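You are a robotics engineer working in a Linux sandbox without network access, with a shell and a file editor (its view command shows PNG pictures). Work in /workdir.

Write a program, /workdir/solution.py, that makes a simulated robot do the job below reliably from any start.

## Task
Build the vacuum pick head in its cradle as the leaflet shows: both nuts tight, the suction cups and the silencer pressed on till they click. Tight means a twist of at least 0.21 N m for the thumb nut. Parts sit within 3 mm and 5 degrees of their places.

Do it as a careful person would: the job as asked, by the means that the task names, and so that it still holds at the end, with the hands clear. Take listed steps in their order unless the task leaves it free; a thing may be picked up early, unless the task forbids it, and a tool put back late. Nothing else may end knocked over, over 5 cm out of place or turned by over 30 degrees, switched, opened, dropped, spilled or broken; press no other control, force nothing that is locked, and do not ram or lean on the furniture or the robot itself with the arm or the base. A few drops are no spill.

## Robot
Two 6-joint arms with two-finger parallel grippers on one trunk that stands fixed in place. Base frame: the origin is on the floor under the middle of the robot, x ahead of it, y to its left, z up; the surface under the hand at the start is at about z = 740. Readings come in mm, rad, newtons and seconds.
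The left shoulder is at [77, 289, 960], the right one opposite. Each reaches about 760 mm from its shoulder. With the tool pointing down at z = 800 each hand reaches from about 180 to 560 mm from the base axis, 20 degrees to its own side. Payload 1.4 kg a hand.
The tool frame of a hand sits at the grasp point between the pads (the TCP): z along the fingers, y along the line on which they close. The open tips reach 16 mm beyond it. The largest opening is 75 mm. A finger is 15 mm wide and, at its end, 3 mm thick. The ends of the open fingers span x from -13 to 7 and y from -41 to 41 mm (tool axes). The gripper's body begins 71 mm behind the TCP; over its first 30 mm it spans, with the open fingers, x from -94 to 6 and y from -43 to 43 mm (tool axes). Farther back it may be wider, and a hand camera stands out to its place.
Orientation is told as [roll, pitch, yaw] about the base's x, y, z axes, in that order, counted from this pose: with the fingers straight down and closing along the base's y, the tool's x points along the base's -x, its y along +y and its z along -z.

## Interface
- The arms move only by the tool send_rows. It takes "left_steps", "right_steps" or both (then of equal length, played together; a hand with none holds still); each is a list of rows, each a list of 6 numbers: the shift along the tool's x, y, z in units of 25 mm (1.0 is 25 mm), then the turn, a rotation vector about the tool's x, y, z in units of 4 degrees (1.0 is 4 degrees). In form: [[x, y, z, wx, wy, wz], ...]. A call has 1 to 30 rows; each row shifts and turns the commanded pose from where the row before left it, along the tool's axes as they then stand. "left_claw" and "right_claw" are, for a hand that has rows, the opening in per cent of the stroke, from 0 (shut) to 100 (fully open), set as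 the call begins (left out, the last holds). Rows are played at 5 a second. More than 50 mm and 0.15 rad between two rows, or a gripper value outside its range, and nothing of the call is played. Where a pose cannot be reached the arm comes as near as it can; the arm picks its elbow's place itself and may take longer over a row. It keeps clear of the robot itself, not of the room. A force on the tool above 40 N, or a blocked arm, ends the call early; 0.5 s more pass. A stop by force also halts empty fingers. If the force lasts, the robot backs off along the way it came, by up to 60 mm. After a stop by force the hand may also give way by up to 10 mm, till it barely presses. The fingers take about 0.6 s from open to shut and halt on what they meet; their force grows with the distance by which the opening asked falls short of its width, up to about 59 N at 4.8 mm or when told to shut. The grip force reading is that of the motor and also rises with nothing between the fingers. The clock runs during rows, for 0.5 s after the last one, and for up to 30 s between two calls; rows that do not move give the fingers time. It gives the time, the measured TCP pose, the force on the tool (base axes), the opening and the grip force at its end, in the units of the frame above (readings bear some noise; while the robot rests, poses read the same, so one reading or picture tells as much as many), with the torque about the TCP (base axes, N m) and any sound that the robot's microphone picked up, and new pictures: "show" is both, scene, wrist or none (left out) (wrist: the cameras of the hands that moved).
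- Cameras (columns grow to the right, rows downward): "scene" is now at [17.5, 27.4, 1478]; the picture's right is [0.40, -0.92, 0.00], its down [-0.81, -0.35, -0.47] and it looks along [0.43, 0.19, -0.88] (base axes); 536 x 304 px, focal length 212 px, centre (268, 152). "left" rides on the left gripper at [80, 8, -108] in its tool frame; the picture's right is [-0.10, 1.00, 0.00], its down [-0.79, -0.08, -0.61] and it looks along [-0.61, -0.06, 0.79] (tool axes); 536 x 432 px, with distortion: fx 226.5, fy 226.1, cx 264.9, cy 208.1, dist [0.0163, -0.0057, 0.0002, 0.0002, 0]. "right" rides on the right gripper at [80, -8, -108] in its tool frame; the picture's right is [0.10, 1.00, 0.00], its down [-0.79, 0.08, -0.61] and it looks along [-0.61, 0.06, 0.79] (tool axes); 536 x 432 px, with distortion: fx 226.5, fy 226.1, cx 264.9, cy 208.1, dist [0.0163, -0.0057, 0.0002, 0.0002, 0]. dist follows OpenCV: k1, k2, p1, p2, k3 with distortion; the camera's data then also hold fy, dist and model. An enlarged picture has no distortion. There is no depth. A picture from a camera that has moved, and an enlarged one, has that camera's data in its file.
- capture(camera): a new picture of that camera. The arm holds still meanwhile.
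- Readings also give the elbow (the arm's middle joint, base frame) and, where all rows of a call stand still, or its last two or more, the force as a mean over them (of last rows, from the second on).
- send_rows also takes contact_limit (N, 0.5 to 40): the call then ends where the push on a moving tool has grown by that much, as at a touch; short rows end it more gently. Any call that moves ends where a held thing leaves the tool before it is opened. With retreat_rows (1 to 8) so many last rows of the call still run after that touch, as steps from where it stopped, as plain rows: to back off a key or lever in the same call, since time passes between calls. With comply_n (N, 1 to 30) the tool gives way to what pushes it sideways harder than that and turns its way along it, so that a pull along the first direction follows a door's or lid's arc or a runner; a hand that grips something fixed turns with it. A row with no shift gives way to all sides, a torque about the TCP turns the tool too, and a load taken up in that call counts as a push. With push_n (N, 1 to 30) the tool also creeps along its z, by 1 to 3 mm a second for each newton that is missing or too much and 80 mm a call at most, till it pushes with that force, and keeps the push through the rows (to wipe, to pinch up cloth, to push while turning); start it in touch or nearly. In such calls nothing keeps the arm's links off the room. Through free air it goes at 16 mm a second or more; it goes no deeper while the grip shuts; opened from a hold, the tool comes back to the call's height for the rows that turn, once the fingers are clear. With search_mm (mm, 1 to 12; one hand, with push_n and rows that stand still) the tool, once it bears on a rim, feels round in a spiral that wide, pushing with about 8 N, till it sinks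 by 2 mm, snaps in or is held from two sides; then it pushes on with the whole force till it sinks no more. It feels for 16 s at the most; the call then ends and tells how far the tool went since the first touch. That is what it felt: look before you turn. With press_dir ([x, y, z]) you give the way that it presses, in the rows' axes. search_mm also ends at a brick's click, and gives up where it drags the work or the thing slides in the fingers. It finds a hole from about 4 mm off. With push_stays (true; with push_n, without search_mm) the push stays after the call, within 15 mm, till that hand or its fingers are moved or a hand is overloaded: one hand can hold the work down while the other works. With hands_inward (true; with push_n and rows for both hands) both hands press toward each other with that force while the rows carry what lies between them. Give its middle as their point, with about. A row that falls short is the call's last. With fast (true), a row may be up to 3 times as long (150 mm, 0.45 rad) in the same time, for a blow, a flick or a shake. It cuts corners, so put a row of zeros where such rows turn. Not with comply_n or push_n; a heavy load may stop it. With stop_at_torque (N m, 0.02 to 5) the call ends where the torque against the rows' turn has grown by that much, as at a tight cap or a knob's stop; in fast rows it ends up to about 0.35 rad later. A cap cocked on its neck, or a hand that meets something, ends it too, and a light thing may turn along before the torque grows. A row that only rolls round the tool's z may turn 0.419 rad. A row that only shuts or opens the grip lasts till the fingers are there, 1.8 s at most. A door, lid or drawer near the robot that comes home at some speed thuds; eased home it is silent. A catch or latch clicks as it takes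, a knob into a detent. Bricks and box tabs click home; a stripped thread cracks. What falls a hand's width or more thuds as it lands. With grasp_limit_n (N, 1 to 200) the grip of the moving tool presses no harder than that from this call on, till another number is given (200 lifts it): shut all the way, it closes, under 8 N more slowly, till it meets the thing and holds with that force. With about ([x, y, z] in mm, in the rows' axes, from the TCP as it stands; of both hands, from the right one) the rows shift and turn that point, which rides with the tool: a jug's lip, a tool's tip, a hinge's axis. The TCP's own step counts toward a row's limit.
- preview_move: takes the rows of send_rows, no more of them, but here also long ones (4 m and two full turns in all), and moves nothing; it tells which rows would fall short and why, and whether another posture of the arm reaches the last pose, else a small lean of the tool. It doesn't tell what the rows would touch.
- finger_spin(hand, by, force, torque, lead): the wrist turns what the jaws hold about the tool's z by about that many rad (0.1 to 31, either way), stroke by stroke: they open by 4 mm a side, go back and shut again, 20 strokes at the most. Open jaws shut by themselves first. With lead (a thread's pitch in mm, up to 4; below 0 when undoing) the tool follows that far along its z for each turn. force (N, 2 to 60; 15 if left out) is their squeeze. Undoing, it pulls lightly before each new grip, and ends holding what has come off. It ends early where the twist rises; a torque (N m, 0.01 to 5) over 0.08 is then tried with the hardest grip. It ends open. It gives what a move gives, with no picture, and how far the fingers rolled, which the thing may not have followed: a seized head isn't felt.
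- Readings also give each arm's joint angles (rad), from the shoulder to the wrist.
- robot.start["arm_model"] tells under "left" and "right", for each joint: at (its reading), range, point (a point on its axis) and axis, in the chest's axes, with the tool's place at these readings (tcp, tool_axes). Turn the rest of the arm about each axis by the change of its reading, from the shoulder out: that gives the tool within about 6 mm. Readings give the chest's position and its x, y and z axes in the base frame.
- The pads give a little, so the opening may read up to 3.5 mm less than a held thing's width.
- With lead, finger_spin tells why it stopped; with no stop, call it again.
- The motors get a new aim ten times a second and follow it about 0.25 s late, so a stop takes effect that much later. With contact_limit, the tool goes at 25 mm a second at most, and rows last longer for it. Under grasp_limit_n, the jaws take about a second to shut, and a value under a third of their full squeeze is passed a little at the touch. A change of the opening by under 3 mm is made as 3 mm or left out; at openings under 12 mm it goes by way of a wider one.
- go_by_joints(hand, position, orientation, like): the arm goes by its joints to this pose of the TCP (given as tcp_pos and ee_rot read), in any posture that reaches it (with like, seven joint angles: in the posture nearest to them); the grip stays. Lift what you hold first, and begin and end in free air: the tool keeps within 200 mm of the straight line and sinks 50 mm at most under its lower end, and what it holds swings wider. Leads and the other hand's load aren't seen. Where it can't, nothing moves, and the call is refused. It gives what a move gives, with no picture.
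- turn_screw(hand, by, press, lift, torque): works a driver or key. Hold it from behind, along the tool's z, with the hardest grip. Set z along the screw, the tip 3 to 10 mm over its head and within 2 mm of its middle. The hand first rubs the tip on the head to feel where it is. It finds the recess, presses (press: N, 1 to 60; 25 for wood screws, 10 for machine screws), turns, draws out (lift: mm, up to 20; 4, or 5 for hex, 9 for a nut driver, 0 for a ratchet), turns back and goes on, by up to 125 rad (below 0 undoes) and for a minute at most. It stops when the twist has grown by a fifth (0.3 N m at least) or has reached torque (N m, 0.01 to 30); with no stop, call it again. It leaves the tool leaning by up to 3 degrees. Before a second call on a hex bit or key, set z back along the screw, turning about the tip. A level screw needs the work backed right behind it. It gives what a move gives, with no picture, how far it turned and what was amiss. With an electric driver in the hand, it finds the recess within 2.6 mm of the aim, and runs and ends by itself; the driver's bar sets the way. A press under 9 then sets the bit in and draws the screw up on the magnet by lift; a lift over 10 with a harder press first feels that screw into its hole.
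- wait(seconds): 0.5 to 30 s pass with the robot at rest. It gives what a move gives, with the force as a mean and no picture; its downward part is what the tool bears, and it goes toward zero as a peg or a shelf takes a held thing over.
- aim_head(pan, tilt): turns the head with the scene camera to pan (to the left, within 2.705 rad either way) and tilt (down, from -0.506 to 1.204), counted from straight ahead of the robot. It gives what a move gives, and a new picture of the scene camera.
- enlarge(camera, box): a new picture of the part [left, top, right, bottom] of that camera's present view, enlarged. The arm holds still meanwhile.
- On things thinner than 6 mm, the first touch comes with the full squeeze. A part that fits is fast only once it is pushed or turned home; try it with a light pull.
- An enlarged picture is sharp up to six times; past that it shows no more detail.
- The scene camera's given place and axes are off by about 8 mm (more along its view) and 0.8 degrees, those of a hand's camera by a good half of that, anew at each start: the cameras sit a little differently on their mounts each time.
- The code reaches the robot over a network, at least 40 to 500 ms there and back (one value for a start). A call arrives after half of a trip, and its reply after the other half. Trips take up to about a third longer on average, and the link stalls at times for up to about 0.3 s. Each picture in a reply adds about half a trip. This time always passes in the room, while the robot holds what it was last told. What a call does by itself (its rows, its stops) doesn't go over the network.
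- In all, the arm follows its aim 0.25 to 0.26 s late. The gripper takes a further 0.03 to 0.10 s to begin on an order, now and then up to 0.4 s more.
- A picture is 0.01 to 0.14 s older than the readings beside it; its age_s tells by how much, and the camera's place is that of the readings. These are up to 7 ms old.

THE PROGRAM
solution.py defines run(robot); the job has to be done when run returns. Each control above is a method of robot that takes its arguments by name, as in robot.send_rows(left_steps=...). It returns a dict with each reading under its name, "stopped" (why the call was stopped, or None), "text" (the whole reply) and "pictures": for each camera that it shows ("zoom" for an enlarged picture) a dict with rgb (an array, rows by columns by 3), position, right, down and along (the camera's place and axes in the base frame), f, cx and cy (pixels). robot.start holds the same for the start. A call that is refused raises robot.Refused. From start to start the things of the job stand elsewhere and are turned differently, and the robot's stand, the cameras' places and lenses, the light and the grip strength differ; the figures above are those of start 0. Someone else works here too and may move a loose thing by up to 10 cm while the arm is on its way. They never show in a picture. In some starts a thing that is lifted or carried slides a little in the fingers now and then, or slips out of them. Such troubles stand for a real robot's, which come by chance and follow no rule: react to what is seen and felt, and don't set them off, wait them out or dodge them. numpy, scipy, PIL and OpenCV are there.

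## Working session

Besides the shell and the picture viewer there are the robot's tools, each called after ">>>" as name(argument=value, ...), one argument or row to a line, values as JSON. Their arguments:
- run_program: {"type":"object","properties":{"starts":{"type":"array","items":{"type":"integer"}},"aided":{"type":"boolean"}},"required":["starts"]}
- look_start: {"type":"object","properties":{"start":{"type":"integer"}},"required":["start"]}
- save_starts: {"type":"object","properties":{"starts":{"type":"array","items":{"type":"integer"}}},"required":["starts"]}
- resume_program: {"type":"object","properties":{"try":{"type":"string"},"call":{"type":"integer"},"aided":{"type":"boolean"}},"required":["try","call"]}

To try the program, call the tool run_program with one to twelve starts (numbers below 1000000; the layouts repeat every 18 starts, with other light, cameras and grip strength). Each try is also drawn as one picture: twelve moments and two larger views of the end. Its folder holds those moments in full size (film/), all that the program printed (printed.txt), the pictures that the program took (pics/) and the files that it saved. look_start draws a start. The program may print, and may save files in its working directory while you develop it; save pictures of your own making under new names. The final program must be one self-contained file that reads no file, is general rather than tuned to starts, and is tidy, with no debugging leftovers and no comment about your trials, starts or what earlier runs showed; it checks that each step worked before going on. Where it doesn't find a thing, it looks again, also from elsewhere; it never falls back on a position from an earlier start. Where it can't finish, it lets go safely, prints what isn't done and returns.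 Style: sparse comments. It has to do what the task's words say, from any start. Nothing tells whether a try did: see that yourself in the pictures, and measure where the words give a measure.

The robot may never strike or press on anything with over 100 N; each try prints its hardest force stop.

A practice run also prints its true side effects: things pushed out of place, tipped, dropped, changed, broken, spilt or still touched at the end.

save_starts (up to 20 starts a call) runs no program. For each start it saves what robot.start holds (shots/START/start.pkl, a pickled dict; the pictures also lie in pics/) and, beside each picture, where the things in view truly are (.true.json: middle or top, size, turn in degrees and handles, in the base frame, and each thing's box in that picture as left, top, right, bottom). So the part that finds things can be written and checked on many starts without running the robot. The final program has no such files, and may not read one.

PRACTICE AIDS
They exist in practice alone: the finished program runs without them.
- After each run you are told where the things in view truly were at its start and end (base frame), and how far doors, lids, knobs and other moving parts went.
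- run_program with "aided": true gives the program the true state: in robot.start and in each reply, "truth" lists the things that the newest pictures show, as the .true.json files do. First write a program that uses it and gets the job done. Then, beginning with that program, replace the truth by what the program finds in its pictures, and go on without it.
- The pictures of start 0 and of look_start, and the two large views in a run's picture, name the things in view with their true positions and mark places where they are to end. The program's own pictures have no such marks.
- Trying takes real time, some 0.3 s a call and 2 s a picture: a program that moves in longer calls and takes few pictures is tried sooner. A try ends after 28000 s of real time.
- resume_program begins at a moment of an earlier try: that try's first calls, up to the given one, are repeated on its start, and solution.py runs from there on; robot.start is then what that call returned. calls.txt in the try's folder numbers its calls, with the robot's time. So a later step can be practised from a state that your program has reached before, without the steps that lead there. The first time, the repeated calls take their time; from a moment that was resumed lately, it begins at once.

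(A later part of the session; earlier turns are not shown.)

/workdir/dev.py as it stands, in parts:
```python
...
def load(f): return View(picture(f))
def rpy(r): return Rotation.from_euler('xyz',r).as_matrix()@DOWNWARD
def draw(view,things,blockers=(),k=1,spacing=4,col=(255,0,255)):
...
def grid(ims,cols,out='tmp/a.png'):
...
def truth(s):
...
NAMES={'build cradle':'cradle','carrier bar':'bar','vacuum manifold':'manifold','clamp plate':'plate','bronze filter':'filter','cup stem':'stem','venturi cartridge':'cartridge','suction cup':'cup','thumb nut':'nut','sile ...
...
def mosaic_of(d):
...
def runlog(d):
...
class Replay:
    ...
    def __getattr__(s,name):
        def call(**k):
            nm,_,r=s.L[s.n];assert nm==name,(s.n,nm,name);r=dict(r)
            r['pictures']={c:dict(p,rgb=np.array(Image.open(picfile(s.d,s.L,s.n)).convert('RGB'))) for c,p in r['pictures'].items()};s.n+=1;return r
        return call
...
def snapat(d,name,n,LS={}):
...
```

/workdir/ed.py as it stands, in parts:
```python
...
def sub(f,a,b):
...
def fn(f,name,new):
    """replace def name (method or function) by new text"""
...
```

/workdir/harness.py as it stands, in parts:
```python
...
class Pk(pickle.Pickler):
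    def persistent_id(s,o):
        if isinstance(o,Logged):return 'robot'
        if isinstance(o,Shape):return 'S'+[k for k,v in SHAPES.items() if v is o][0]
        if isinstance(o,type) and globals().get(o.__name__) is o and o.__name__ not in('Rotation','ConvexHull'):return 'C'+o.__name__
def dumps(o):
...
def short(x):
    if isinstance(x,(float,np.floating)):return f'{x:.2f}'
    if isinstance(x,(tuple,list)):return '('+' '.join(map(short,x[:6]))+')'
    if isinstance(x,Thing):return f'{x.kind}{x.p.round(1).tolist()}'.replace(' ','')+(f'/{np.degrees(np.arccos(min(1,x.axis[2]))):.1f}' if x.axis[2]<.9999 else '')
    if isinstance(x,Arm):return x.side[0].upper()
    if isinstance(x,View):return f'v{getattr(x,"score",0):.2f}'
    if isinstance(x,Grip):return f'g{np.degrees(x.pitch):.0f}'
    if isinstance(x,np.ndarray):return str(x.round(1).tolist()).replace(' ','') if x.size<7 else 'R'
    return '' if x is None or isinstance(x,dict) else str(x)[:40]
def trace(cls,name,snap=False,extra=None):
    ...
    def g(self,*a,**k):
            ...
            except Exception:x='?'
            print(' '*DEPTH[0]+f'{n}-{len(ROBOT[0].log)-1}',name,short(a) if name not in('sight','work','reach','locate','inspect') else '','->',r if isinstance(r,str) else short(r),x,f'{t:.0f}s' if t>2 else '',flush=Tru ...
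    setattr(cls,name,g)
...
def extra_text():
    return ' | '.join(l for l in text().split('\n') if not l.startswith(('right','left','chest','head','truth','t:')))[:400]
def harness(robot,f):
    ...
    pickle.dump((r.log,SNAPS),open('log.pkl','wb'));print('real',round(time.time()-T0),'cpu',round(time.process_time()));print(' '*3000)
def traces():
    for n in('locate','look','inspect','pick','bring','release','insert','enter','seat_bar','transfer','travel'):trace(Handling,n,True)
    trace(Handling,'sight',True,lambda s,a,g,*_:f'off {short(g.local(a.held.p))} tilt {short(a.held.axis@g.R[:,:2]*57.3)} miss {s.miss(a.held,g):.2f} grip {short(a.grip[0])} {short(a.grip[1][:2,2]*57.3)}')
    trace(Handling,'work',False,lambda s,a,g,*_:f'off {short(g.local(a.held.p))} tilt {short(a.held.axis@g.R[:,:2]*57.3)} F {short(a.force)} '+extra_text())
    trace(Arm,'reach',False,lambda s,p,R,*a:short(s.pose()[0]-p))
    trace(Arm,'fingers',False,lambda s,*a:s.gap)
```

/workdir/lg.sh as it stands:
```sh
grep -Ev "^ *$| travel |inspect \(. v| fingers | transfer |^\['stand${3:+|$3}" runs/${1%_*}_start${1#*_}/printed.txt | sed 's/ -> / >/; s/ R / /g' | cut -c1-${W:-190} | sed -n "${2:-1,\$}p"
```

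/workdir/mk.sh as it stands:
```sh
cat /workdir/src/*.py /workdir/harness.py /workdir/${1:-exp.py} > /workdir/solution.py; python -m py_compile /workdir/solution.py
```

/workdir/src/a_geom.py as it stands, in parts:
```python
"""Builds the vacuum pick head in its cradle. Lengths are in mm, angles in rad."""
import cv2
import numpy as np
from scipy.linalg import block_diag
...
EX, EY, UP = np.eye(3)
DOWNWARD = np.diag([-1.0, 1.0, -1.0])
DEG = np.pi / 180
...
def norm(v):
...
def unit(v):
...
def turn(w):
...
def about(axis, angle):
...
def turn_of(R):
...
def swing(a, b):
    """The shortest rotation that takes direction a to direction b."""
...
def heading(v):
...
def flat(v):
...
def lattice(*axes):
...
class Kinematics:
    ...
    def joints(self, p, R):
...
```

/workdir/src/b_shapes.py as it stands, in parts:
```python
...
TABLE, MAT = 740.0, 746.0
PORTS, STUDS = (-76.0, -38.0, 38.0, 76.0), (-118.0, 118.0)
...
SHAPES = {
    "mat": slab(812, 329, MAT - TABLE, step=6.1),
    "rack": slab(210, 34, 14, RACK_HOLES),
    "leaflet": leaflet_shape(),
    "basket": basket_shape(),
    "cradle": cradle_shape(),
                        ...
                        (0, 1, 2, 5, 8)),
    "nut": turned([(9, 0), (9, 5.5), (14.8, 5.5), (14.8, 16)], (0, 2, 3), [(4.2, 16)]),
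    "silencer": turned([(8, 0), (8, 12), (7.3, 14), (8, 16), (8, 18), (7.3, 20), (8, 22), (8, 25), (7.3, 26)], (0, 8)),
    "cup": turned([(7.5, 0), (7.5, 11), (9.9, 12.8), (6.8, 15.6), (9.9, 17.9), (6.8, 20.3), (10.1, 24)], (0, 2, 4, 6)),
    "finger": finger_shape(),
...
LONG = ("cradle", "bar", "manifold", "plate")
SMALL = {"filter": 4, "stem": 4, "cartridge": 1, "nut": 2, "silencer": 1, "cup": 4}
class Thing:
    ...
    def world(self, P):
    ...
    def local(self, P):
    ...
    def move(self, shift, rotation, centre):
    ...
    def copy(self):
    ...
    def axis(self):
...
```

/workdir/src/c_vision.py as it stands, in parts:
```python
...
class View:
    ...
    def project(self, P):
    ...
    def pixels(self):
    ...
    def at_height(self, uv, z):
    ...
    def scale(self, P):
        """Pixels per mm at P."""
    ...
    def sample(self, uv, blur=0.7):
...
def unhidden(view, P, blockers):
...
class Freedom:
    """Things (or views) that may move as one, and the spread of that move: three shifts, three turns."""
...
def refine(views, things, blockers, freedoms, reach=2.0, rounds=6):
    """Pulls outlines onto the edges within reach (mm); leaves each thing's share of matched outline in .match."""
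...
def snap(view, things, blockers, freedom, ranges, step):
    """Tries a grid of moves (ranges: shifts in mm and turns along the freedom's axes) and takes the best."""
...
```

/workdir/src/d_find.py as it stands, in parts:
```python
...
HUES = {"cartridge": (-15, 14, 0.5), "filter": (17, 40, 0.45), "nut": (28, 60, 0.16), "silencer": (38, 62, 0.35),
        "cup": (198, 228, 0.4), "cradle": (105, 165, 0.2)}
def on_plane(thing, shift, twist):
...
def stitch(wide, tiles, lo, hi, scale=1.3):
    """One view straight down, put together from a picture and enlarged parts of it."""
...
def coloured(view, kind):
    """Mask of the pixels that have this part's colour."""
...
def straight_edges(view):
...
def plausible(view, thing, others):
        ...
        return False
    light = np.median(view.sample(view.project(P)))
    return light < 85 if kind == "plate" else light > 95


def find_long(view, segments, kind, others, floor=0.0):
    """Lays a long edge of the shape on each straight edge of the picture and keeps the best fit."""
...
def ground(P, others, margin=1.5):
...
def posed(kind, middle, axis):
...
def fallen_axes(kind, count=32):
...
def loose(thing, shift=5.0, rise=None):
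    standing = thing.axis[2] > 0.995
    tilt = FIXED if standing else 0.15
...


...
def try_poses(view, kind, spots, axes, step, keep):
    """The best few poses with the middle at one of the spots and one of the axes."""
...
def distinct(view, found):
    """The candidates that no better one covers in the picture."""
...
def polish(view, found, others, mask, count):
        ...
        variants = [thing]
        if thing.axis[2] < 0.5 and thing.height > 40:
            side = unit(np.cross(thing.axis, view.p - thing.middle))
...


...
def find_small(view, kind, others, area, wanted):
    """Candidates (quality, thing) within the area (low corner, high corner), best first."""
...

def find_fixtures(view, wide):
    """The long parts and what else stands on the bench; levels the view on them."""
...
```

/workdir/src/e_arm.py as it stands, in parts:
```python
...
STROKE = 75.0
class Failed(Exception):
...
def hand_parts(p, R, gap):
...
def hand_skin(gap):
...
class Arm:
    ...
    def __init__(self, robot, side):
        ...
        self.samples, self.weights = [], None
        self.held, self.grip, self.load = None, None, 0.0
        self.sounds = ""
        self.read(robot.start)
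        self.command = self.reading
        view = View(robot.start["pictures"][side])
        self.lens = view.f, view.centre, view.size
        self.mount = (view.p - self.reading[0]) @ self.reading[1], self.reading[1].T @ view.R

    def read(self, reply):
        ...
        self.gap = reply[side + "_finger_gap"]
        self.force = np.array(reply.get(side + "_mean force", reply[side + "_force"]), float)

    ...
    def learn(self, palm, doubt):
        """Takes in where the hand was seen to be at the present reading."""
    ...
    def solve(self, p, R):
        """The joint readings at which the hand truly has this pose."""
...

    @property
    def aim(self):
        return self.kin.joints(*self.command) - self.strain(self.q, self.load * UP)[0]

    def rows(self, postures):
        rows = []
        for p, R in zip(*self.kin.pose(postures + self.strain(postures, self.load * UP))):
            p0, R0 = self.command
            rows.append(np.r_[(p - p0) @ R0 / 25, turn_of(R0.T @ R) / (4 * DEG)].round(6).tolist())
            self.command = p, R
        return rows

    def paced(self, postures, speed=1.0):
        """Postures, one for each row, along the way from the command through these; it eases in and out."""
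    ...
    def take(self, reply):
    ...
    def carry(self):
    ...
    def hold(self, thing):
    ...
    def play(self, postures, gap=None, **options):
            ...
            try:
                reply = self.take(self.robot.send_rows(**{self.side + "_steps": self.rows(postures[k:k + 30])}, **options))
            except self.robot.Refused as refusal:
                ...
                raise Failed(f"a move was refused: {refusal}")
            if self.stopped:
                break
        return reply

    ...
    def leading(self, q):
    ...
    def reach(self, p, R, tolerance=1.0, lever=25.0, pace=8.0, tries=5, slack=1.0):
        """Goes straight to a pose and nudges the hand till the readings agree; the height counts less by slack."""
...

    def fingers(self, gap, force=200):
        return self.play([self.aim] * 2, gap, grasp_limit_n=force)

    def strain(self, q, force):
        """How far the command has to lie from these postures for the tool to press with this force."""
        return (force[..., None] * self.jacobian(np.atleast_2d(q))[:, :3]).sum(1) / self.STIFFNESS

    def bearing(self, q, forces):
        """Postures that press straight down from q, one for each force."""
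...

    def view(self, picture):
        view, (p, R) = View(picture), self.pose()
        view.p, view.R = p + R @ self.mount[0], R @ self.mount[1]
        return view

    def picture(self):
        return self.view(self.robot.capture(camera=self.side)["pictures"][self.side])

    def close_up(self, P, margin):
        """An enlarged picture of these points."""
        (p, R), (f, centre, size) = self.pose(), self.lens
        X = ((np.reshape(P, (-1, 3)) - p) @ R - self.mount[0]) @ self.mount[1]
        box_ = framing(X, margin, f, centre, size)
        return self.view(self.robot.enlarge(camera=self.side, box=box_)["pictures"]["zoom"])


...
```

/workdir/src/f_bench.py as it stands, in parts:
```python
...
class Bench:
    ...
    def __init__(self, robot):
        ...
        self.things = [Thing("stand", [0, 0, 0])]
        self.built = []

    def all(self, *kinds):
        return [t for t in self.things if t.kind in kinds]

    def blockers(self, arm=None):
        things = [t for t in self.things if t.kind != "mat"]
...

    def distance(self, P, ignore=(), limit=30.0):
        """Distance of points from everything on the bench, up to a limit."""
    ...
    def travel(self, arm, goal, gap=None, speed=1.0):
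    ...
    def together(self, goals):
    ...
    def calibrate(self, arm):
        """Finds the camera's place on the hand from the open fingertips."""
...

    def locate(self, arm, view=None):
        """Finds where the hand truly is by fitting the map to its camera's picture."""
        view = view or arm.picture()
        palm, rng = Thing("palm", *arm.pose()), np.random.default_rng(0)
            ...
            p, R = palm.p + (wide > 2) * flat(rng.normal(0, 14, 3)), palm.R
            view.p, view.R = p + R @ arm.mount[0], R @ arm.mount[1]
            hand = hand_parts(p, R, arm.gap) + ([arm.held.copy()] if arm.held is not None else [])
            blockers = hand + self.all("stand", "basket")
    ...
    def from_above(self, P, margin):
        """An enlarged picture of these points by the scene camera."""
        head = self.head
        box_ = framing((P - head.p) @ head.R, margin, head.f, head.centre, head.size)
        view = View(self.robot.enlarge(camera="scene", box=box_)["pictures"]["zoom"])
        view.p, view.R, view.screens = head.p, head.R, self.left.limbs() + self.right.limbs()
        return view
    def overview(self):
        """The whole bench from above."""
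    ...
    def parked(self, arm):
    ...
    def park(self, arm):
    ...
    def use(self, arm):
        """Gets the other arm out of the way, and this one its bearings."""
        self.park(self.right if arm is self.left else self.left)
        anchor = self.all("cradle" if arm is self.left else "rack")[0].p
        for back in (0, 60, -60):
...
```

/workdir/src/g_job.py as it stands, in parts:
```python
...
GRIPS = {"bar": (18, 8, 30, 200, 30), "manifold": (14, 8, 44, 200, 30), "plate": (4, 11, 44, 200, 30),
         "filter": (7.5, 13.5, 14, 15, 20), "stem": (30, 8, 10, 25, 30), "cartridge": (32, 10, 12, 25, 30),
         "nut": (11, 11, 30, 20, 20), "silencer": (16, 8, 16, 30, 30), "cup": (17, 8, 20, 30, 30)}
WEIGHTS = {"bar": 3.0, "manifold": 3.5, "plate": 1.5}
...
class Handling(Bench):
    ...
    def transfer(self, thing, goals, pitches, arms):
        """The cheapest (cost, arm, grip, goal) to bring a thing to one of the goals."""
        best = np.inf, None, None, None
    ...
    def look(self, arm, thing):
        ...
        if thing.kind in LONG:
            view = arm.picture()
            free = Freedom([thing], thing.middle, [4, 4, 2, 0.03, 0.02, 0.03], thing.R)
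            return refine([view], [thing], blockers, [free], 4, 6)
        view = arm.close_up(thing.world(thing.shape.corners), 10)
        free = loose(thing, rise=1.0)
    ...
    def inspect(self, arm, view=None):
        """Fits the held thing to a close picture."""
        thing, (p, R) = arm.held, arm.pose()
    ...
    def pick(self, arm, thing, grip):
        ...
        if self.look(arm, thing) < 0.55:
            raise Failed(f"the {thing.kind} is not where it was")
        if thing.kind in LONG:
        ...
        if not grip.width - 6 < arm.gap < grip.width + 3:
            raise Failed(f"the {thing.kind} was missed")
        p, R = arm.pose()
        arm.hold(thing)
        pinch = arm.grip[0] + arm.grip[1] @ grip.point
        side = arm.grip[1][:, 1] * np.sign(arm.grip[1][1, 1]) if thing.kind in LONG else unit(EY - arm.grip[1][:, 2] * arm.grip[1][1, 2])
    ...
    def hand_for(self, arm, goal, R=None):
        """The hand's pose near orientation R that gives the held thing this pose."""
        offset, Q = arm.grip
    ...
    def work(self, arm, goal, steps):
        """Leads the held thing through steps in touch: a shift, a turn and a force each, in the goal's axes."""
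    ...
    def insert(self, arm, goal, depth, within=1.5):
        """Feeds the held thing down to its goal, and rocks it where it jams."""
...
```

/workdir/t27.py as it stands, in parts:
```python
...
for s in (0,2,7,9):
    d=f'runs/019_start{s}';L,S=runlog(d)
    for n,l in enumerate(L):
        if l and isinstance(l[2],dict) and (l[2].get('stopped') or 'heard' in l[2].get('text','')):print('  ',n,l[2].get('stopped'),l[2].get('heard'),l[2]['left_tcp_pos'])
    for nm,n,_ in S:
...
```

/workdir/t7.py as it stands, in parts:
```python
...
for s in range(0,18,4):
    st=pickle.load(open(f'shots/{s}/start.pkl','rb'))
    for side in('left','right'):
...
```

View /workdir/tmp/a.png

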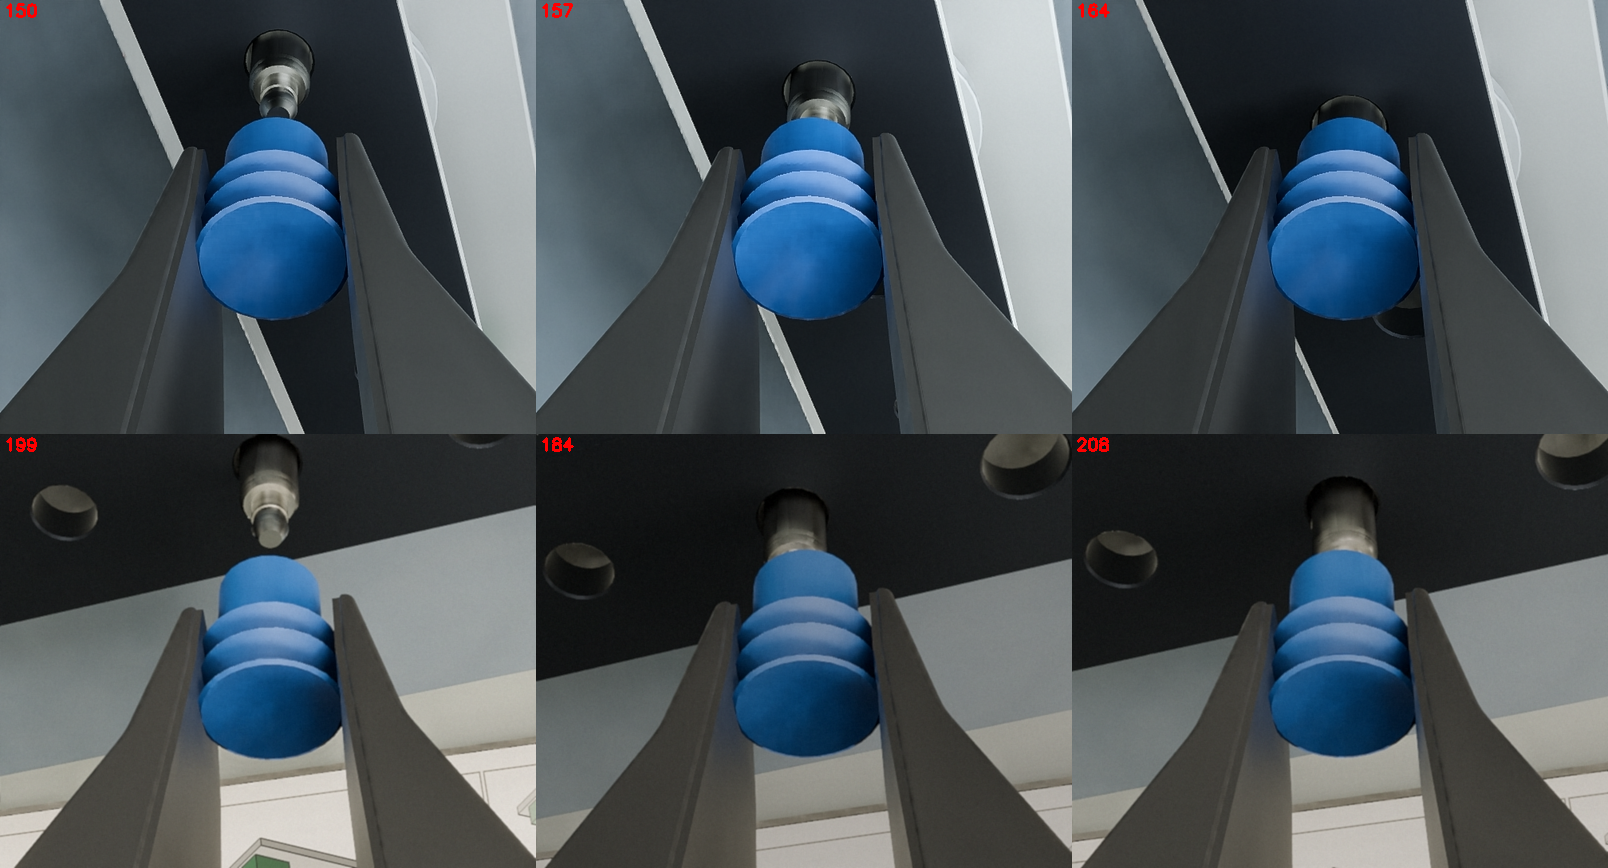

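```bash
cd /workdir && export OMP_NUM_THREADS=1; python - <<'E'
from dev import *
D=[];G=[]
for s in (0,2,7,9):
    L,S=runlog(f'runs/019_start{s}');st=pickle.load(open(f'shots/{s}/start.pkl','rb'));v=View(st['pictures']['left']);R=rpy(st['left_ee_rot']);m=(v.p-st['left_tcp_pos'])@R,R.T@v.R
    last=None
    for l in L[1:]:
        if l[0]=='send_rows':
            if last and 'grasp_limit_n' in l[1]:G.append(np.r_[np.subtract(l[2]['left_tcp_pos'],last['left_tcp_pos']),l[1]['left_claw'],l[1]['grasp_limit_n'],l[2]['t']-last['t']])
            last=l[2]
        elif l[1].get('camera')=='left':
            p=dict(list(l[2]['pictures'].values())[0],rgb=np.zeros((2,2,3)));v=View(p);R=v.R@m[1].T
            D.append(np.r_[v.p-R@m[0]-last['left_tcp_pos'],1e3*turn_of(R@rpy(last['left_ee_rot']).T)]);ex=l
D=np.array(D);print(len(D),D.std(0),np.percentile(norm(D[:,:3]),[50,90,99,100]));print({k:v for k,v in ex[2].items() if k!='truth'})
print(np.array(G).round(1)[:24])
E
sh lg.sh 019_2 '' 'locate|release|bring' | sed -n '/pick (L bar/,/insert (L man/p' | cut -c1-95 | grep -v reach
```

```text
216 [  0.887   0.984   1.423  40.964  17.041 259.222] [ 0.498  1.718  9.203 19.235]
{'stopped': None, 'text': 'taken', 'taken': '', 'pictures': {'left': {'position': array([288.7, 298.5, 958. ]), 'right': array([0.148, 0.989, 0.013]), 'down': array([ 0.773, -0.124,  0.622]), 'along': array([ 0.616, -0.081, -0.783]), 'f': 226.5, 'cx': 264.9, 'cy': 208.1, 'fy': 226.1, 'dist': array([ 0.016, -0.006,  0.   ,  0.   ,  0.   ]), 'model': 'radial', 'age_s': 0.023}}}
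[[ -0.3  -0.2  -0.1   0.  200.    1.3]
 [  0.6  -0.5   0.   52.  200.    2.2]
 [  0.    0.4  -0.1   0.  200.    1.4]
 [ -0.3   0.4  -0.1  70.7 200.    2. ]
 [ -0.4   0.3  -2.2   0.   25.    2.2]
 [  0.1   0.1   0.   25.3 200.    1.2]
 [  0.6   0.2   0.5   0.  200.    1.3]
 [  0.3  -0.2  -0.2  70.7 200.    1.4]
 [ -1.    0.2  -2.5   0.   30.    2. ]
 [  0.4   0.5  -0.2  38.7 200.    1.3]
 [ -1.4   0.8  -3.7   0.   20.    2.3]
 [ -0.3  -1.   -0.7   0.  200.    1.2]
 [  0.1   0.7   0.   52.  200.    1.3]
 [  0.4   0.5   0.1   0.  200.    1.2]
 [  2.3  -0.3   0.6  70.7 200.    1.3]
 [  0.3  -0.5   0.1   0.   25.    2.1]
 [  0.1   0.    0.1  25.3 200.    1.2]
 [  0.   -0.5  -1.5   0.  200.    1.2]
 [  0.1  -0.4   0.1  70.7 200.    1.2]
 [ -0.1   0.3  -1.9   0.   30.    1.8]
 [  0.1  -0.1   0.   38.7 200.    1.2]
 [  0.2  -0.4   0.3   0.   20.    2.1]
 [  0.1  -0.1  -0.1   0.  200.    1.5]
 [  0.1   0.3  -0.2  52.  200.    1.5]]
14-24 pick (L bar[396.0,453.8,798.8]/2.5 g0) >  3s
 27-28 sight  >(0.64 0.72) off [3.4,-6.9,39.1] tilt [1.5,-2.4] miss 9.74 grip [-1.7,0.5,26.9] [
 33-34 sight  >(0.59 0.69) off [-1.7,-2.9,9.5] tilt [-0.0,5.1] miss 3.89 grip [-1.9,0.6,27.3] [
 36-37 sight  >(0.67 0.73) off [-0.1,-4.0,10.0] tilt [0.2,5.4] miss 4.01 grip [-1.8,0.7,27.1] [
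 39-40 sight  >(0.67 0.75) off [-4.0,-5.6,11.0] tilt [0.6,6.6] miss 7.00 grip [-1.8,0.6,27.3] [
 41-41 work  >3.16 off [-4.3,2.5,3.2] tilt [1.3,-0.4] F [2.7,-1.3,4.0]  
 42-43 sight  >(0.64 0.68) off [-5.1,1.0,3.0] tilt [2.1,0.5] miss 5.28 grip [-2.2,0.3,28.1] [-0
 48-49 sight  >(0.53 0.71) off [3.6,4.2,11.8] tilt [-1.4,-6.2] miss 5.55 grip [-1.9,0.5,29.6] [
 50-50 work  >2.02 off [2.0,1.2,2.0] tilt [-0.5,-0.5] F [-7.4,1.5,2.4]  
 51-52 sight  >(0.69 0.76) off [1.1,0.5,0.6] tilt [-0.7,0.4] miss 1.74 grip [-2.2,0.2,30.8] [0.
29-52 seat_bar (L bar[417.4,250.2,762.0]) >True  
 59-59 look (L manifold[399.7,530.2,747.6]/2.0) >0.95  
 72-72 inspect  >0.99  
57-72 pick (L manifold[398.2,528.6,798.1]/2.6 g0) >  
 75-76 sight  >(0.94 0.77) off [-4.2,-0.8,75.9] tilt [0.0,-1.4] miss 5.39 grip [-0.7,0.3,22.4] 
  81-82 sight  >(0.96 0.75) off [-0.1,0.0,51.4] tilt [0.0,-0.3] miss 0.14 grip [-0.7,0.4,22.5] 
  83-83 work  >45.88 off [1.1,0.2,45.9] tilt [-0.2,-0.1] F [-3.9,0.4,-3.5]  
 77-83 enter (L manifold[417.4,250.2,784.0] 50) >True  
 84-84 work  >34.13 off [0.9,1.3,34.1] tilt [-0.0,-0.4] F [0.0,-0.4,-1.7]  
 85-85 work  >31.28 off [0.6,1.6,31.3] tilt [-0.0,-0.4] F [1.7,0.3,4.6]  
 86-87 sight  >(0.96 0.81) off [1.0,0.9,31.7] tilt [0.0,-0.2] miss 1.42 grip [-0.7,0.3,22.5] [-
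 88-88 work  >28.62 off [-0.1,0.9,28.6] tilt [0.0,-0.4] F [2.7,-3.1,2.2]  
 89-90 sight  >(0.95 0.82) off [0.3,0.3,29.0] tilt [1.3,0.2] miss 1.08 grip [-0.3,0.2,22.3] [-1
 91-91 work  >27.12 off [0.2,0.4,27.1] tilt [0.4,-0.5] F [0.1,-2.3,3.9]  
 92-93 sight  >(0.93 0.81) off [-0.8,0.5,27.2] tilt [2.0,0.0] miss 1.53 grip [0.1,0.1,22.1] [-3
 94-94 work  >15.82 off [0.8,1.1,15.8] tilt [-0.0,-0.0] F [0.0,0.1,-0.9]  
 95-95 work  >-0.88 off [3.2,0.4,-0.9] tilt [-0.1,0.3] F [0.2,0.3,4.2]  
 96-97 sight  >(0.94 0.84) off [1.0,0.1,-1.6] tilt [-0.1,-0.0] miss 1.13 grip [0.1,0.1,22.2] [-
77-97 insert (L manifold[417.4,250.2,784.0] 50) >True  
```

```bash
cd /workdir && export OMP_NUM_THREADS=1
python - <<'E'
from dev import *
for s in range(18):
    T=[t for t in truth(s) if NAMES.get(t['name']) in SMALL];C=np.array([t['centre'] for t in T])
    print(s,'x',C[:,0].min(),C[:,0].max(),'y',C[:,1].min(),C[:,1].max(),[(NAMES[t['name']][:4],*map(int,t['centre']),int(t['yaw']),t['tilt'],int(t['foot_top_z'][0]),int(np.hypot(t['centre'][0]-60,300-abs(t['centre'][1])))) for t in T if t['tilt'] or t['foot_top_z'][0]!=746])
L,S=runlog('runs/019_start9');b=snapat('runs/019_start9','step',14)[0];print([short(t) for t in b.things[:9]])
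b.robot.n=5;v=b.overview();grid([draw(v,b.things[1:],[],k=0.8)],1)
E
```

```text
0 x 284.0 546.0 y -184.0 144.0 []
1 x 313.0 685.0 y -282.0 -59.0 [('stem', 685, -152, 764, -174, 0, 740, 642)]
2 x 282.0 575.0 y -147.0 292.0 [('cart', 575, -83, 763, -127, 0, 740, 558)]
3 x 330.0 653.0 y -287.0 98.0 [('stem', 653, -221, 764, -18, 0, 740, 598)]
4 x 249.0 575.0 y -237.0 178.0 [('stem', 575, -92, 764, 29, 0, 740, 555), ('stem', 323, -237, 746, 179, 94, 736, 270)]
5 x 380.0 700.0 y -185.0 217.0 [('stem', 700, -90, 764, 140, 0, 740, 673), ('cart', 699, -146, 749, -87, 90, 736, 657)]
6 x 286.0 629.0 y -298.0 -55.0 [('stem', 629, -132, 764, 84, 0, 740, 593)]
7 x 223.0 546.0 y -149.0 345.0 [('stem', 541, 234, 761, -107, 48, 738, 485), ('cart', 546, -146, 749, 90, 90, 738, 509)]
8 x 282.0 594.0 y -240.0 129.0 [('stem', 594, 129, 758, 125, 58, 737, 560), ('cart', 577, -182, 763, -4, 0, 740, 530)]
9 x 240.0 501.0 y -120.0 272.0 []
10 x 236.0 589.0 y -211.0 223.0 [('filt', 395, -211, 747, 178, 90, 739, 346), ('stem', 589, 55, 752, -99, 77, 737, 582)]
11 x 337.0 705.0 y -247.0 -1.0 [('stem', 705, -140, 764, -70, 0, 740, 664)]
12 x 239.0 597.0 y -289.0 199.0 [('stem', 597, -125, 764, 161, 0, 740, 564), ('cart', 327, -289, 749, 0, 90, 738, 267)]
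13 x 342.0 643.0 y -236.0 158.0 [('cart', 643, -219, 749, 91, 90, 736, 588)]
14 x 200.0 496.0 y -252.0 -27.0 [('stem', 496, -157, 764, -23, 0, 740, 458)]
15 x 196.0 498.0 y -283.0 25.0 [('stem', 486, -66, 759, 47, 56, 737, 486), ('stem', 498, -222, 746, 129, 94, 736, 444)]
16 x 194.0 462.0 y -186.0 205.0 []
17 x 192.0 605.0 y -284.0 189.0 [('stem', 605, -141, 764, -121, 0, 740, 567), ('stem', 316, -284, 746, 179, 94, 736, 256)]
['stand[0.0,0.0,0.0]', 'cradle[363.9,254.3,746.0]', 'manifold[348.4,534.8,746.0]', 'bar[347.0,459.6,746.0]', 'rack[448.5,-34.8,746.0]', 'mat[342.3,253.4,740.0]', 'leaflet[547.6,355.1,740.0]', 'basket[513.5,-296.5,740.0]', 'nut[242.7,11.1,746.0]']
```

View /workdir/tmp/a.png

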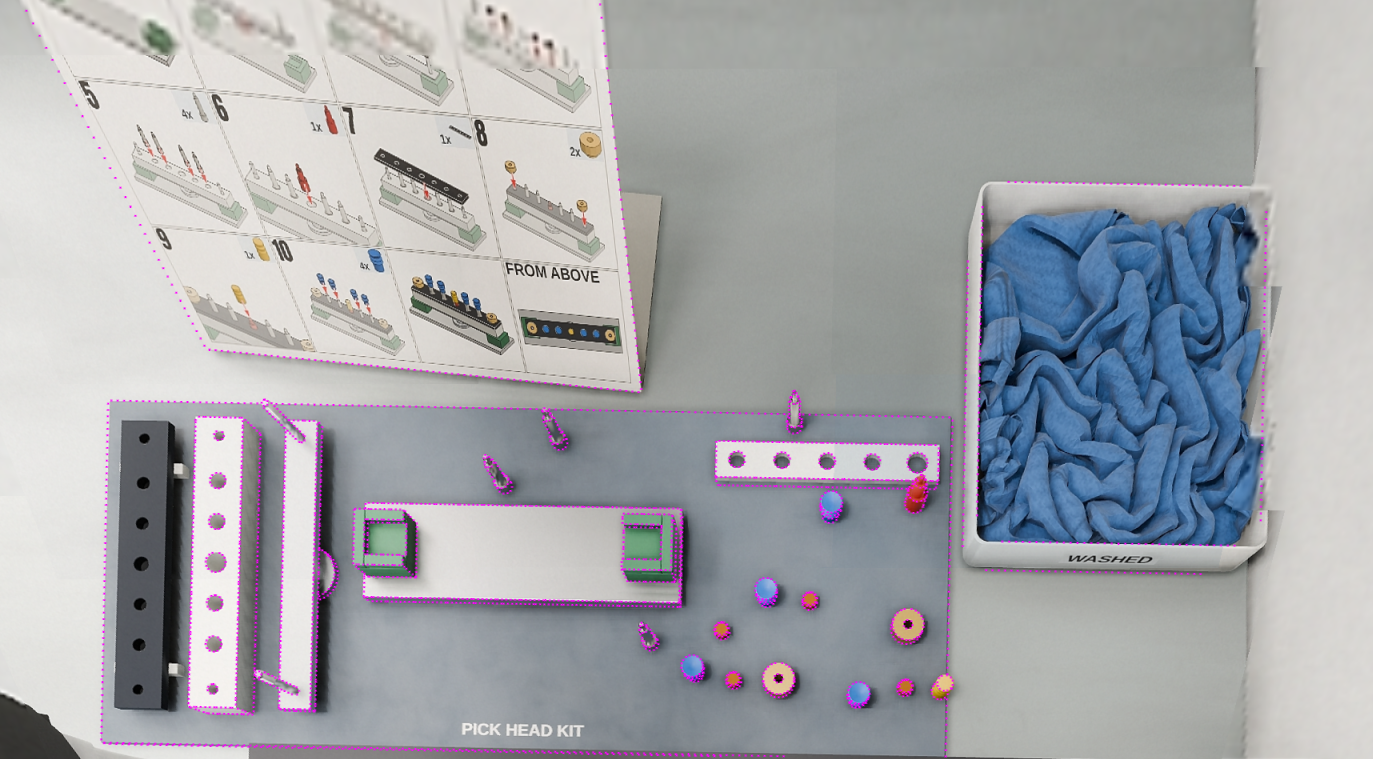

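```bash
cd /workdir && export OMP_NUM_THREADS=1; cat t22.py; python - <<'E'
from dev import *
import dev
w,v=mosaic_of('runs/019_start9');seg=straight_edges(v)
_p=plausible;_f=fit_of
def pl(v,t,o):r=_p(v,t,o);print('pl',short(t),r) if norm(t.p-[350,605,755])<30 else 0;return r
def ff(v,t,o):r=_f(v,t,o);print('fit',short(t),r);return r
dev.plausible=pl;dev.fit_of=ff
print(find_long(v,seg,'plate',[Thing('stand',[0,0,0])]))
E
```

```text
from dev import *
for d in sorted(glob.glob('runs/009*')+glob.glob('runs/010*')+glob.glob('runs/012*'))[int(sys.argv[1])::2]:
    s=int(d.split('start')[1]);w,v=mosaic_of(d);t0=time.time();B=find_fixtures(v,w);T={NAMES[t['name']]:np.array(t['centre']) for t in truth(s)}
    print(s%18,len(B),' '.join(f"{t.kind[:3]} {fit_of(v,t,B):.2f}"+(str((t.p-T[t.kind])[:2].round().astype(int).tolist()) if t.kind in T else '') for t in B[1:]),round(time.time()-t0))
pl plate[352.4,599.0,755.0] False
pl plate[351.8,599.3,755.0] False
pl plate[352.2,598.6,755.0] False
pl plate[352.3,598.3,755.0] False
fit plate[491.3,-185.4,752.7]/1.7 0.37479424
pl plate[350.1,578.9,755.0] True
fit plate[351.9,582.5,752.6]/1.4 0.31424108
None
```

```bash
cd /workdir && export OMP_NUM_THREADS=1; python - <<'E'
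from dev import *
for d in sorted(glob.glob('runs/009*')+glob.glob('runs/010*')+glob.glob('runs/019*')):
    s=int(d.split('start')[1]);w,v=mosaic_of(d);T={NAMES[t['name']]:t for t in truth(s)};m=np.median(v.rgb[::8,::8]);o=[]
    for k,h in(('plate',8),('manifold',24),('bar',22)):
        t=T[k];th=Thing(k,np.r_[t['centre'][:2],t['foot_top_z'][0]],about(UP,t['yaw']*DEG))
        if k=='plate':
            p0=th.p.copy();snap(v,[th],[],on_plane(th,9,.1),[24,24,0,0,0,.03],1.5);off=th.p-p0
        else:th.p+=off
        o.append(np.median(v.sample(v.project(th.world(lattice(np.array([-0.9,-0.53,-0.18,0.18,0.53,0.9])*108,[-8,8],[h]))))))
    print(s,int(m),(np.array(o)/m).round(2),end=' | ')
E
```

```text
18 158 [0.39 1.38 1.26] | 19 156 [0.37 1.4  1.26] | 20 169 [0.38 1.42 1.29] | 21 148 [0.52 1.51 1.47] | 22 133 [0.36 1.66 1.52] | 23 156 [0.34 1.58 1.39] | 24 160 [0.28 1.43 1.25] | 25 160 [0.31 1.21 0.88] | 26 152 [0.48 1.57 1.56] | 27 178 [0.34 1.43 1.3 ] | 28 153 [0.39 1.51 1.41] | 29 134 [0.3  1.63 1.38] | 30 165 [0.45 1.54 1.47] | 31 122 [0.3  1.59 1.42] | 32 144 [0.36 1.63 1.55] | 33 178 [0.36 1.43 1.38] | 34 173 [0.35 1.33 1.25] | 35 146 [0.33 1.5  1.45] | 0 157 [0.44 1.45 1.31] | 2 147 [0.49 1.48 1.43] | Traceback (most recent call last):
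  File "<stdin>", line 3, in <module>
  File "/workdir/dev.py", line 60, in mosaic_of
    sc=[f for f in sc if all(os.path.exists(d+f"{int(f.split('/')[-1][:3])+k:03d}_zoom.png") for k in range(1,10))][0]
       ~~~~~~~~~~~~~~~~~~~~~~~~~~~~~~~~~~~~~~~~~~~~~~~~~~~~~~~~~~~~~~~~~~~~~~~~~~~~~~~~~~~~~~~~~~~~~~~~~~~~~~~~~~~~^^^
IndexError: list index out of range
```

```bash
cd /workdir && for s in 0 2 7; do ls runs/019_start$s/pics | grep -c png; ls runs/019_start$s/pics | grep png | head -16 | tr '\n' ' '; echo; done; df -h /workdir | tail -1; du -sh runs
```

```text
80
000_left.png 000_right.png 000_scene.png 002_scene.png 003_zoom.png 004_zoom.png 005_zoom.png 006_zoom.png 007_zoom.png 008_zoom.png 009_zoom.png 010_zoom.png 011_zoom.png 012_zoom.png 013_zoom.png 016_left.png 
112
000_left.png 000_right.png 000_scene.png 002_scene.png 003_zoom.png 004_zoom.png 005_zoom.png 006_zoom.png 007_zoom.png 008_zoom.png 009_zoom.png 010_zoom.png 011_zoom.png 012_zoom.png 013_zoom.png 016_left.png 
87
000_left.png 000_right.png 000_scene.png 002_scene.png 003_zoom.png 004_zoom.png 005_zoom.png 006_zoom.png 007_zoom.png 008_zoom.png 009_zoom.png 010_zoom.png 012_zoom.png 013_zoom.png 014_zoom.png 017_left.png 
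/dev/vda        252G  2.8G   79G   4% /
1.2G	runs
```

```bash
cd /workdir && cp -r src tmp/src_019 && python - <<'E'
from ed import *
sub('d','''    light = np.median(view.sample(view.project(P)))
    return light < 85 if kind == "plate" else light > 95''','''    dark = np.median(view.sample(view.project(P))) < 0.72 * np.median(view.rgb[::16, ::16])
    return dark == (kind == "plate")''')
sub('b','(0, 2, 3), [(4.2, 16)])','(0, 1, 2, 3), [(4.2, 0), (4.2, 16)])')
sub('b','(7.3, 26)], (0, 8)),','(7.3, 26)], (0, 8),\n                       [(3.1, 0)]),')
sub('b','(10.1, 24)], (0, 2, 4, 6)),','(10.1, 24)], (0, 2, 4, 6),\n                  [(3.1, 0)]),')
sub('b','''    @property
    def height(self):''','''    @property
    def upright(self):
        return self.R[2, 2] > 0.97

    @property
    def corners(self):
        return self.world(self.shape.corners)

    @property
    def height(self):''')
import glob,re
for f in glob.glob('src/[c-g]_*.py'):
    s=open(f).read();s=re.sub(r'(\w+)\.world\(\1\.shape\.corners\)',r'\1.corners',s);open(f,'w').write(s)
# arm
sub('e','''        self.sounds = ""
        self.read(robot.start)
        self.command = self.reading
''','''        self.heard, self.stopped = "", None
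        self.read(robot.start)
        self.command, self.sag = self.reading, np.zeros(6)
''')
sub('e','''        self.mount = (view.p - self.reading[0]) @ self.reading[1], self.reading[1].T @ view.R''','''        self.mount = self.told_mount = (view.p - self.reading[0]) @ self.reading[1], self.reading[1].T @ view.R''')
sub('e','''        self.force = np.array(reply.get(side + "_mean force", reply[side + "_force"]), float)''','''        self.force, self.twist = np.array(reply[side + "_force"], float), reply[side + "_moment"][2]
        self.heard += str(reply.get("heard") or "")''')
sub('e','''self.kin.joints(*self.command) - self.strain(self.q, self.load * UP)[0]''','''self.kin.joints(*self.command) - self.sag - self.strain(self.q, self.load * UP)[0]''')
sub('e','self.kin.pose(postures + self.strain(postures, self.load * UP))','self.kin.pose(postures + self.sag + self.strain(postures, self.load * UP))')
sub('e','''            if self.stopped:
                break
        return reply''','''            if self.held is not None and self.gap < 3:
                raise Failed(f"the {self.held.kind} slipped out of the fingers")
            if self.stopped:
                break''')
fn('e','glide','''
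    def glide(self, postures, gap=None, **options):
        """A move through free air; what the arm falls short by beyond its friction is sag, and is made up for from then on."""
        before = self.q if len(postures) < 4 else postures[-4]
        gain = 0.6 if norm(postures[-1] - self.q) > 0.3 else 0.25
        self.play(postures, gap, **options)
        if self.stopped:
            raise Failed(f"the {self.side} arm was stopped: {self.stopped}")
        lead, moved = self.aim - self.q, self.q - before
        friction = np.where(np.abs(moved) > 0.003, lead + gain * (self.lead(moved) - lead), lead)
        self.sag = np.clip(self.sag + lead - np.clip(friction, -1.4 * self.LAG, 1.4 * self.LAG), -0.04, 0.04)
''')
fn('e','fingers','''
    def fingers(self, gap, force=200):
        self.play([self.q] * 2, gap, grasp_limit_n=force)

    def relax(self):
        if np.abs(self.aim - self.q).max() > 0.015:
            self.play(self.paced([self.q], 0.6))
''')
fn('e','bearing','')
fn('e','view','''
    def view(self, picture):
        view = View(picture)
        R = view.R @ self.told_mount[1].T
        self.reading = view.p - R @ self.told_mount[0], R
        self.q = self.kin.joints(*self.reading)
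        self.carry()
        return self.anchored(view, *self.pose())

    def anchored(self, view, p, R):
        view.p, view.R = p + R @ self.mount[0], R @ self.mount[1]
        return view
''')
sub('e','''        self.lens = view.f, view.centre, view.size
''','''        self.lens = view
''')
fn('e','close_up','''
    def close_up(self, P, margin):
        """An enlarged picture of these points."""
        frame = framing(self.anchored(self.lens, *self.pose()), P, margin)
        return self.view(self.robot.enlarge(camera=self.side, box=frame)["pictures"]["zoom"])
''')
fn('e','framing','''
def framing(view, P, margin):
    X = (np.reshape(P, (-1, 3)) - view.p) @ view.R
    uv = view.centre + view.f * np.vstack([(X[:, :2] + m) / np.maximum(X[:, 2:], 20) for m in (margin, -margin)])
    half = view.size * np.clip((np.ptp(uv, axis=0) / view.size).max(), 1 / 6, 0.9) / 2
    middle = np.clip((uv.min(0) + uv.max(0)) / 2, half, view.size - half)
    return [int(v) for v in np.r_[middle - half, middle + half]]
''')
# bench
sub('f','''        head = self.head
        box_ = framing((P - head.p) @ head.R, margin, head.f, head.centre, head.size)
        view = View(self.robot.enlarge(camera="scene", box=box_)["pictures"]["zoom"])
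        view.p, view.R, view.screens = head.p, head.R,''','''        view = View(self.robot.enlarge(camera="scene", box=framing(self.head, P, margin))["pictures"]["zoom"])
        view.p, view.R, view.screens = self.head.p, self.head.R,''')
sub('f','''            view.p, view.R = p + R @ arm.mount[0], R @ arm.mount[1]
''','''            arm.anchored(view, p, R)
''')
sub('f','''        p, R = arm.pose()
        view.p, view.R, view.score = p + R @ arm.mount[0], R @ arm.mount[1], best[0]
        return view''','''        view.score = best[0]
        return arm.anchored(view, *arm.pose())''')
sub('f','def locate(self, arm, view=None):','def locate(self, arm):');sub('f','view = view or arm.picture()','view = arm.picture()')
sub('f','def blockers(self, arm=None):','def blockers(self):')
fn('f','gather','');fn('f','survey','');fn('f','overview','')
sub('d','standing = thing.axis[2] > 0.995','standing = abs(thing.axis[2]) > 0.995')
sub('d','''def find_fixtures(''','''def identify(view, guess, others):
    """The best (quality, thing) that a close picture shows near the guess, however it stands or lies."""
    kind = guess.kind
    spots = guess.middle + lattice(*[np.arange(-18, 19, 1.5)] * 2) @ view.R[:, :2].T
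    mask = coloured(view, kind) if kind in HUES else None
    groups = [[UP], fallen_axes(kind)]
    if guess.height > 40:
        groups += [unit(fallen_axes(kind) + rise * UP) for rise in (0.4, 0.9)]
    elif kind != "filter":
        groups.insert(0, [-UP])
    result = [(0.0, guess)]
    for axes in groups:
        result += polish(view, try_poses(view, kind, spots, axes, 1.5, 1), others, mask, 1)
        if axes[0][2] > 0 and max(q for q, _ in result) > 0.5:
            break
    return max(result, key=lambda f: f[0])


def find_fixtures(''')
sub('d','if thing.axis[2] < 0.5 and thing.height > 40:','if thing.axis[2] < 0.2 and thing.height > 40:')
E
cat > src/g_find.py <<'E'


# ---------------------------------------------------------------- taking stock

class Stock(Bench):
    AREA = (np.array([130.0, -430.0]), np.array([790.0, 720.0]))

    def spare(self, kind):
        return [t for t in self.all(kind) if t not in self.built]

    def missing(self, kind):
        return SMALL.get(kind, 1) - len(self.all(kind))

    def scenery(self):
        return self.blockers() + self.all("mat")

    def overview(self):
        """The whole bench from above."""
        tiles = [self.from_above(P + lattice([-95, 95], [-185, 185], [0]), 4) for P in lattice([285, 480, 675], [-225, 145, 515], [MAT])]
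        return stitch(self.head, tiles, (170, -560), (900, 760))

    def gather(self, view, area, kinds, trust=True):
        """Puts the missing parts that show clearly on the map, and returns the doubtful ones."""
        doubtful = []
        for group in ([k for k in kinds if k in HUES], [k for k in kinds if k not in HUES]):
            found = [f for k in group if self.missing(k) for f in find_small(view, k, self.scenery(), area, self.missing(k))]
            for score, thing in distinct(view, found):
                if trust and thing.upright and score > 0.38 and self.missing(thing.kind):
                    self.things.append(thing)
                elif score > 0.12:
                    doubtful.append(thing)
        return doubtful

    def examine(self, arm, guesses):
        """Takes a close look at the guesses in view, and returns the others."""
        rest = []
        for guess in guesses:
            view = arm.anchored(arm.lens, *arm.pose())
            P = guess.middle + 25 * unit(view.p - guess.middle) + lattice([-10, 0, 10], [-10, 0, 10], [0])
            if len(unhidden(view, P, self.blockers())) < len(P) or view.scale(guess.p) < 0.5:
                rest.append(guess)
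            elif self.missing(guess.kind) and all(norm(t.middle - guess.middle) > 12 for t in self.all(*SMALL)):
                score, thing = identify(arm.close_up(guess.middle, 42), guess, self.scenery())
                if score > 0.4 and all(norm(t.middle - thing.middle) > 12 for t in self.all(*SMALL)):
                    self.things.append(thing)
        return rest

    def scan(self, centre, kinds, guesses):
        """Looks over a part of the bench with the nearer hand's camera."""
        arm = self.left if centre[1] > 0 else self.right
        self.use(arm)
        out = flat(centre - arm.kin.base)
        p = flat(arm.kin.base) + unit(out) * np.clip(norm(out) - 45, 240, 470) + 905 * UP
        pitch = np.interp(norm(out), [170, 290, 520, 650], [-0.15, 0.3, 0.3, 0.5])
        self.travel(arm, arm.solve(p, about(UP, heading(out)) @ about(EY, -pitch) @ DOWNWARD), STROKE)
        self.locate(arm)
        guesses = self.examine(arm, guesses)
        for side in (0, 130, -130):
            middle = centre + side * np.cross(UP, unit(out))
            if any(map(self.missing, kinds)):
                view = arm.close_up(middle, 95)
                area = np.maximum(middle[:2] - 130, self.AREA[0]), np.minimum(middle[:2] + 130, self.AREA[1])
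                self.examine(arm, self.gather(view, area, kinds, False)[:4])
        return guesses

    def seek(self, kinds, guesses=(), near=None):
        """Scans the bench part by part, till none of these small parts is missing."""
        x = self.all("cradle")[0].p[0] if not self.all("mat") else self.all("mat")[0].p[0]
        centres = [np.array([x + dx, y, MAT]) for dx, y in ((130, -120), (130, 170), (-80, -130), (-80, 150), (30, 440))]
        if near is not None:
            centres = [flat(near) + MAT * UP] + sorted(centres, key=lambda c: norm(c - near))
        for centre in centres:
            if any(map(self.missing, kinds)):
                try:
                    guesses = self.scan(centre, kinds, guesses)
                except Failed as trouble:
                    print(trouble)

    def search(self, kind, near=None):
        """Finds a part anew: from above first, then with the hands' cameras."""
        for arm in self.arms:
            self.park(arm)
        view = self.overview()
        if kind in SMALL:
            self.seek([kind], self.gather(view, self.AREA, [kind]), near)
        else:
            thing = find_long(view, straight_edges(view), kind, self.things)
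            self.things += [thing] * (thing is not None)
        if not self.spare(kind):
            raise Failed(f"no {kind} was found")

    def survey(self):
        self.together([self.parked(arm) for arm in self.arms])
        for arm in self.arms:
            self.calibrate(arm)
        for pan, tilt in ((0.0, 1.1), (0.15, 1.02), (-0.1, 1.17)):
            self.head = View(self.robot.aim_head(pan=pan, tilt=tilt)["pictures"]["scene"])
            view = self.overview()
            self.things = find_fixtures(view, self.head)
            if not any(map(self.missing, LONG + ("mat", "leaflet"))):
                break
        if self.missing("cradle"):
            raise Failed("the cradle was not found")
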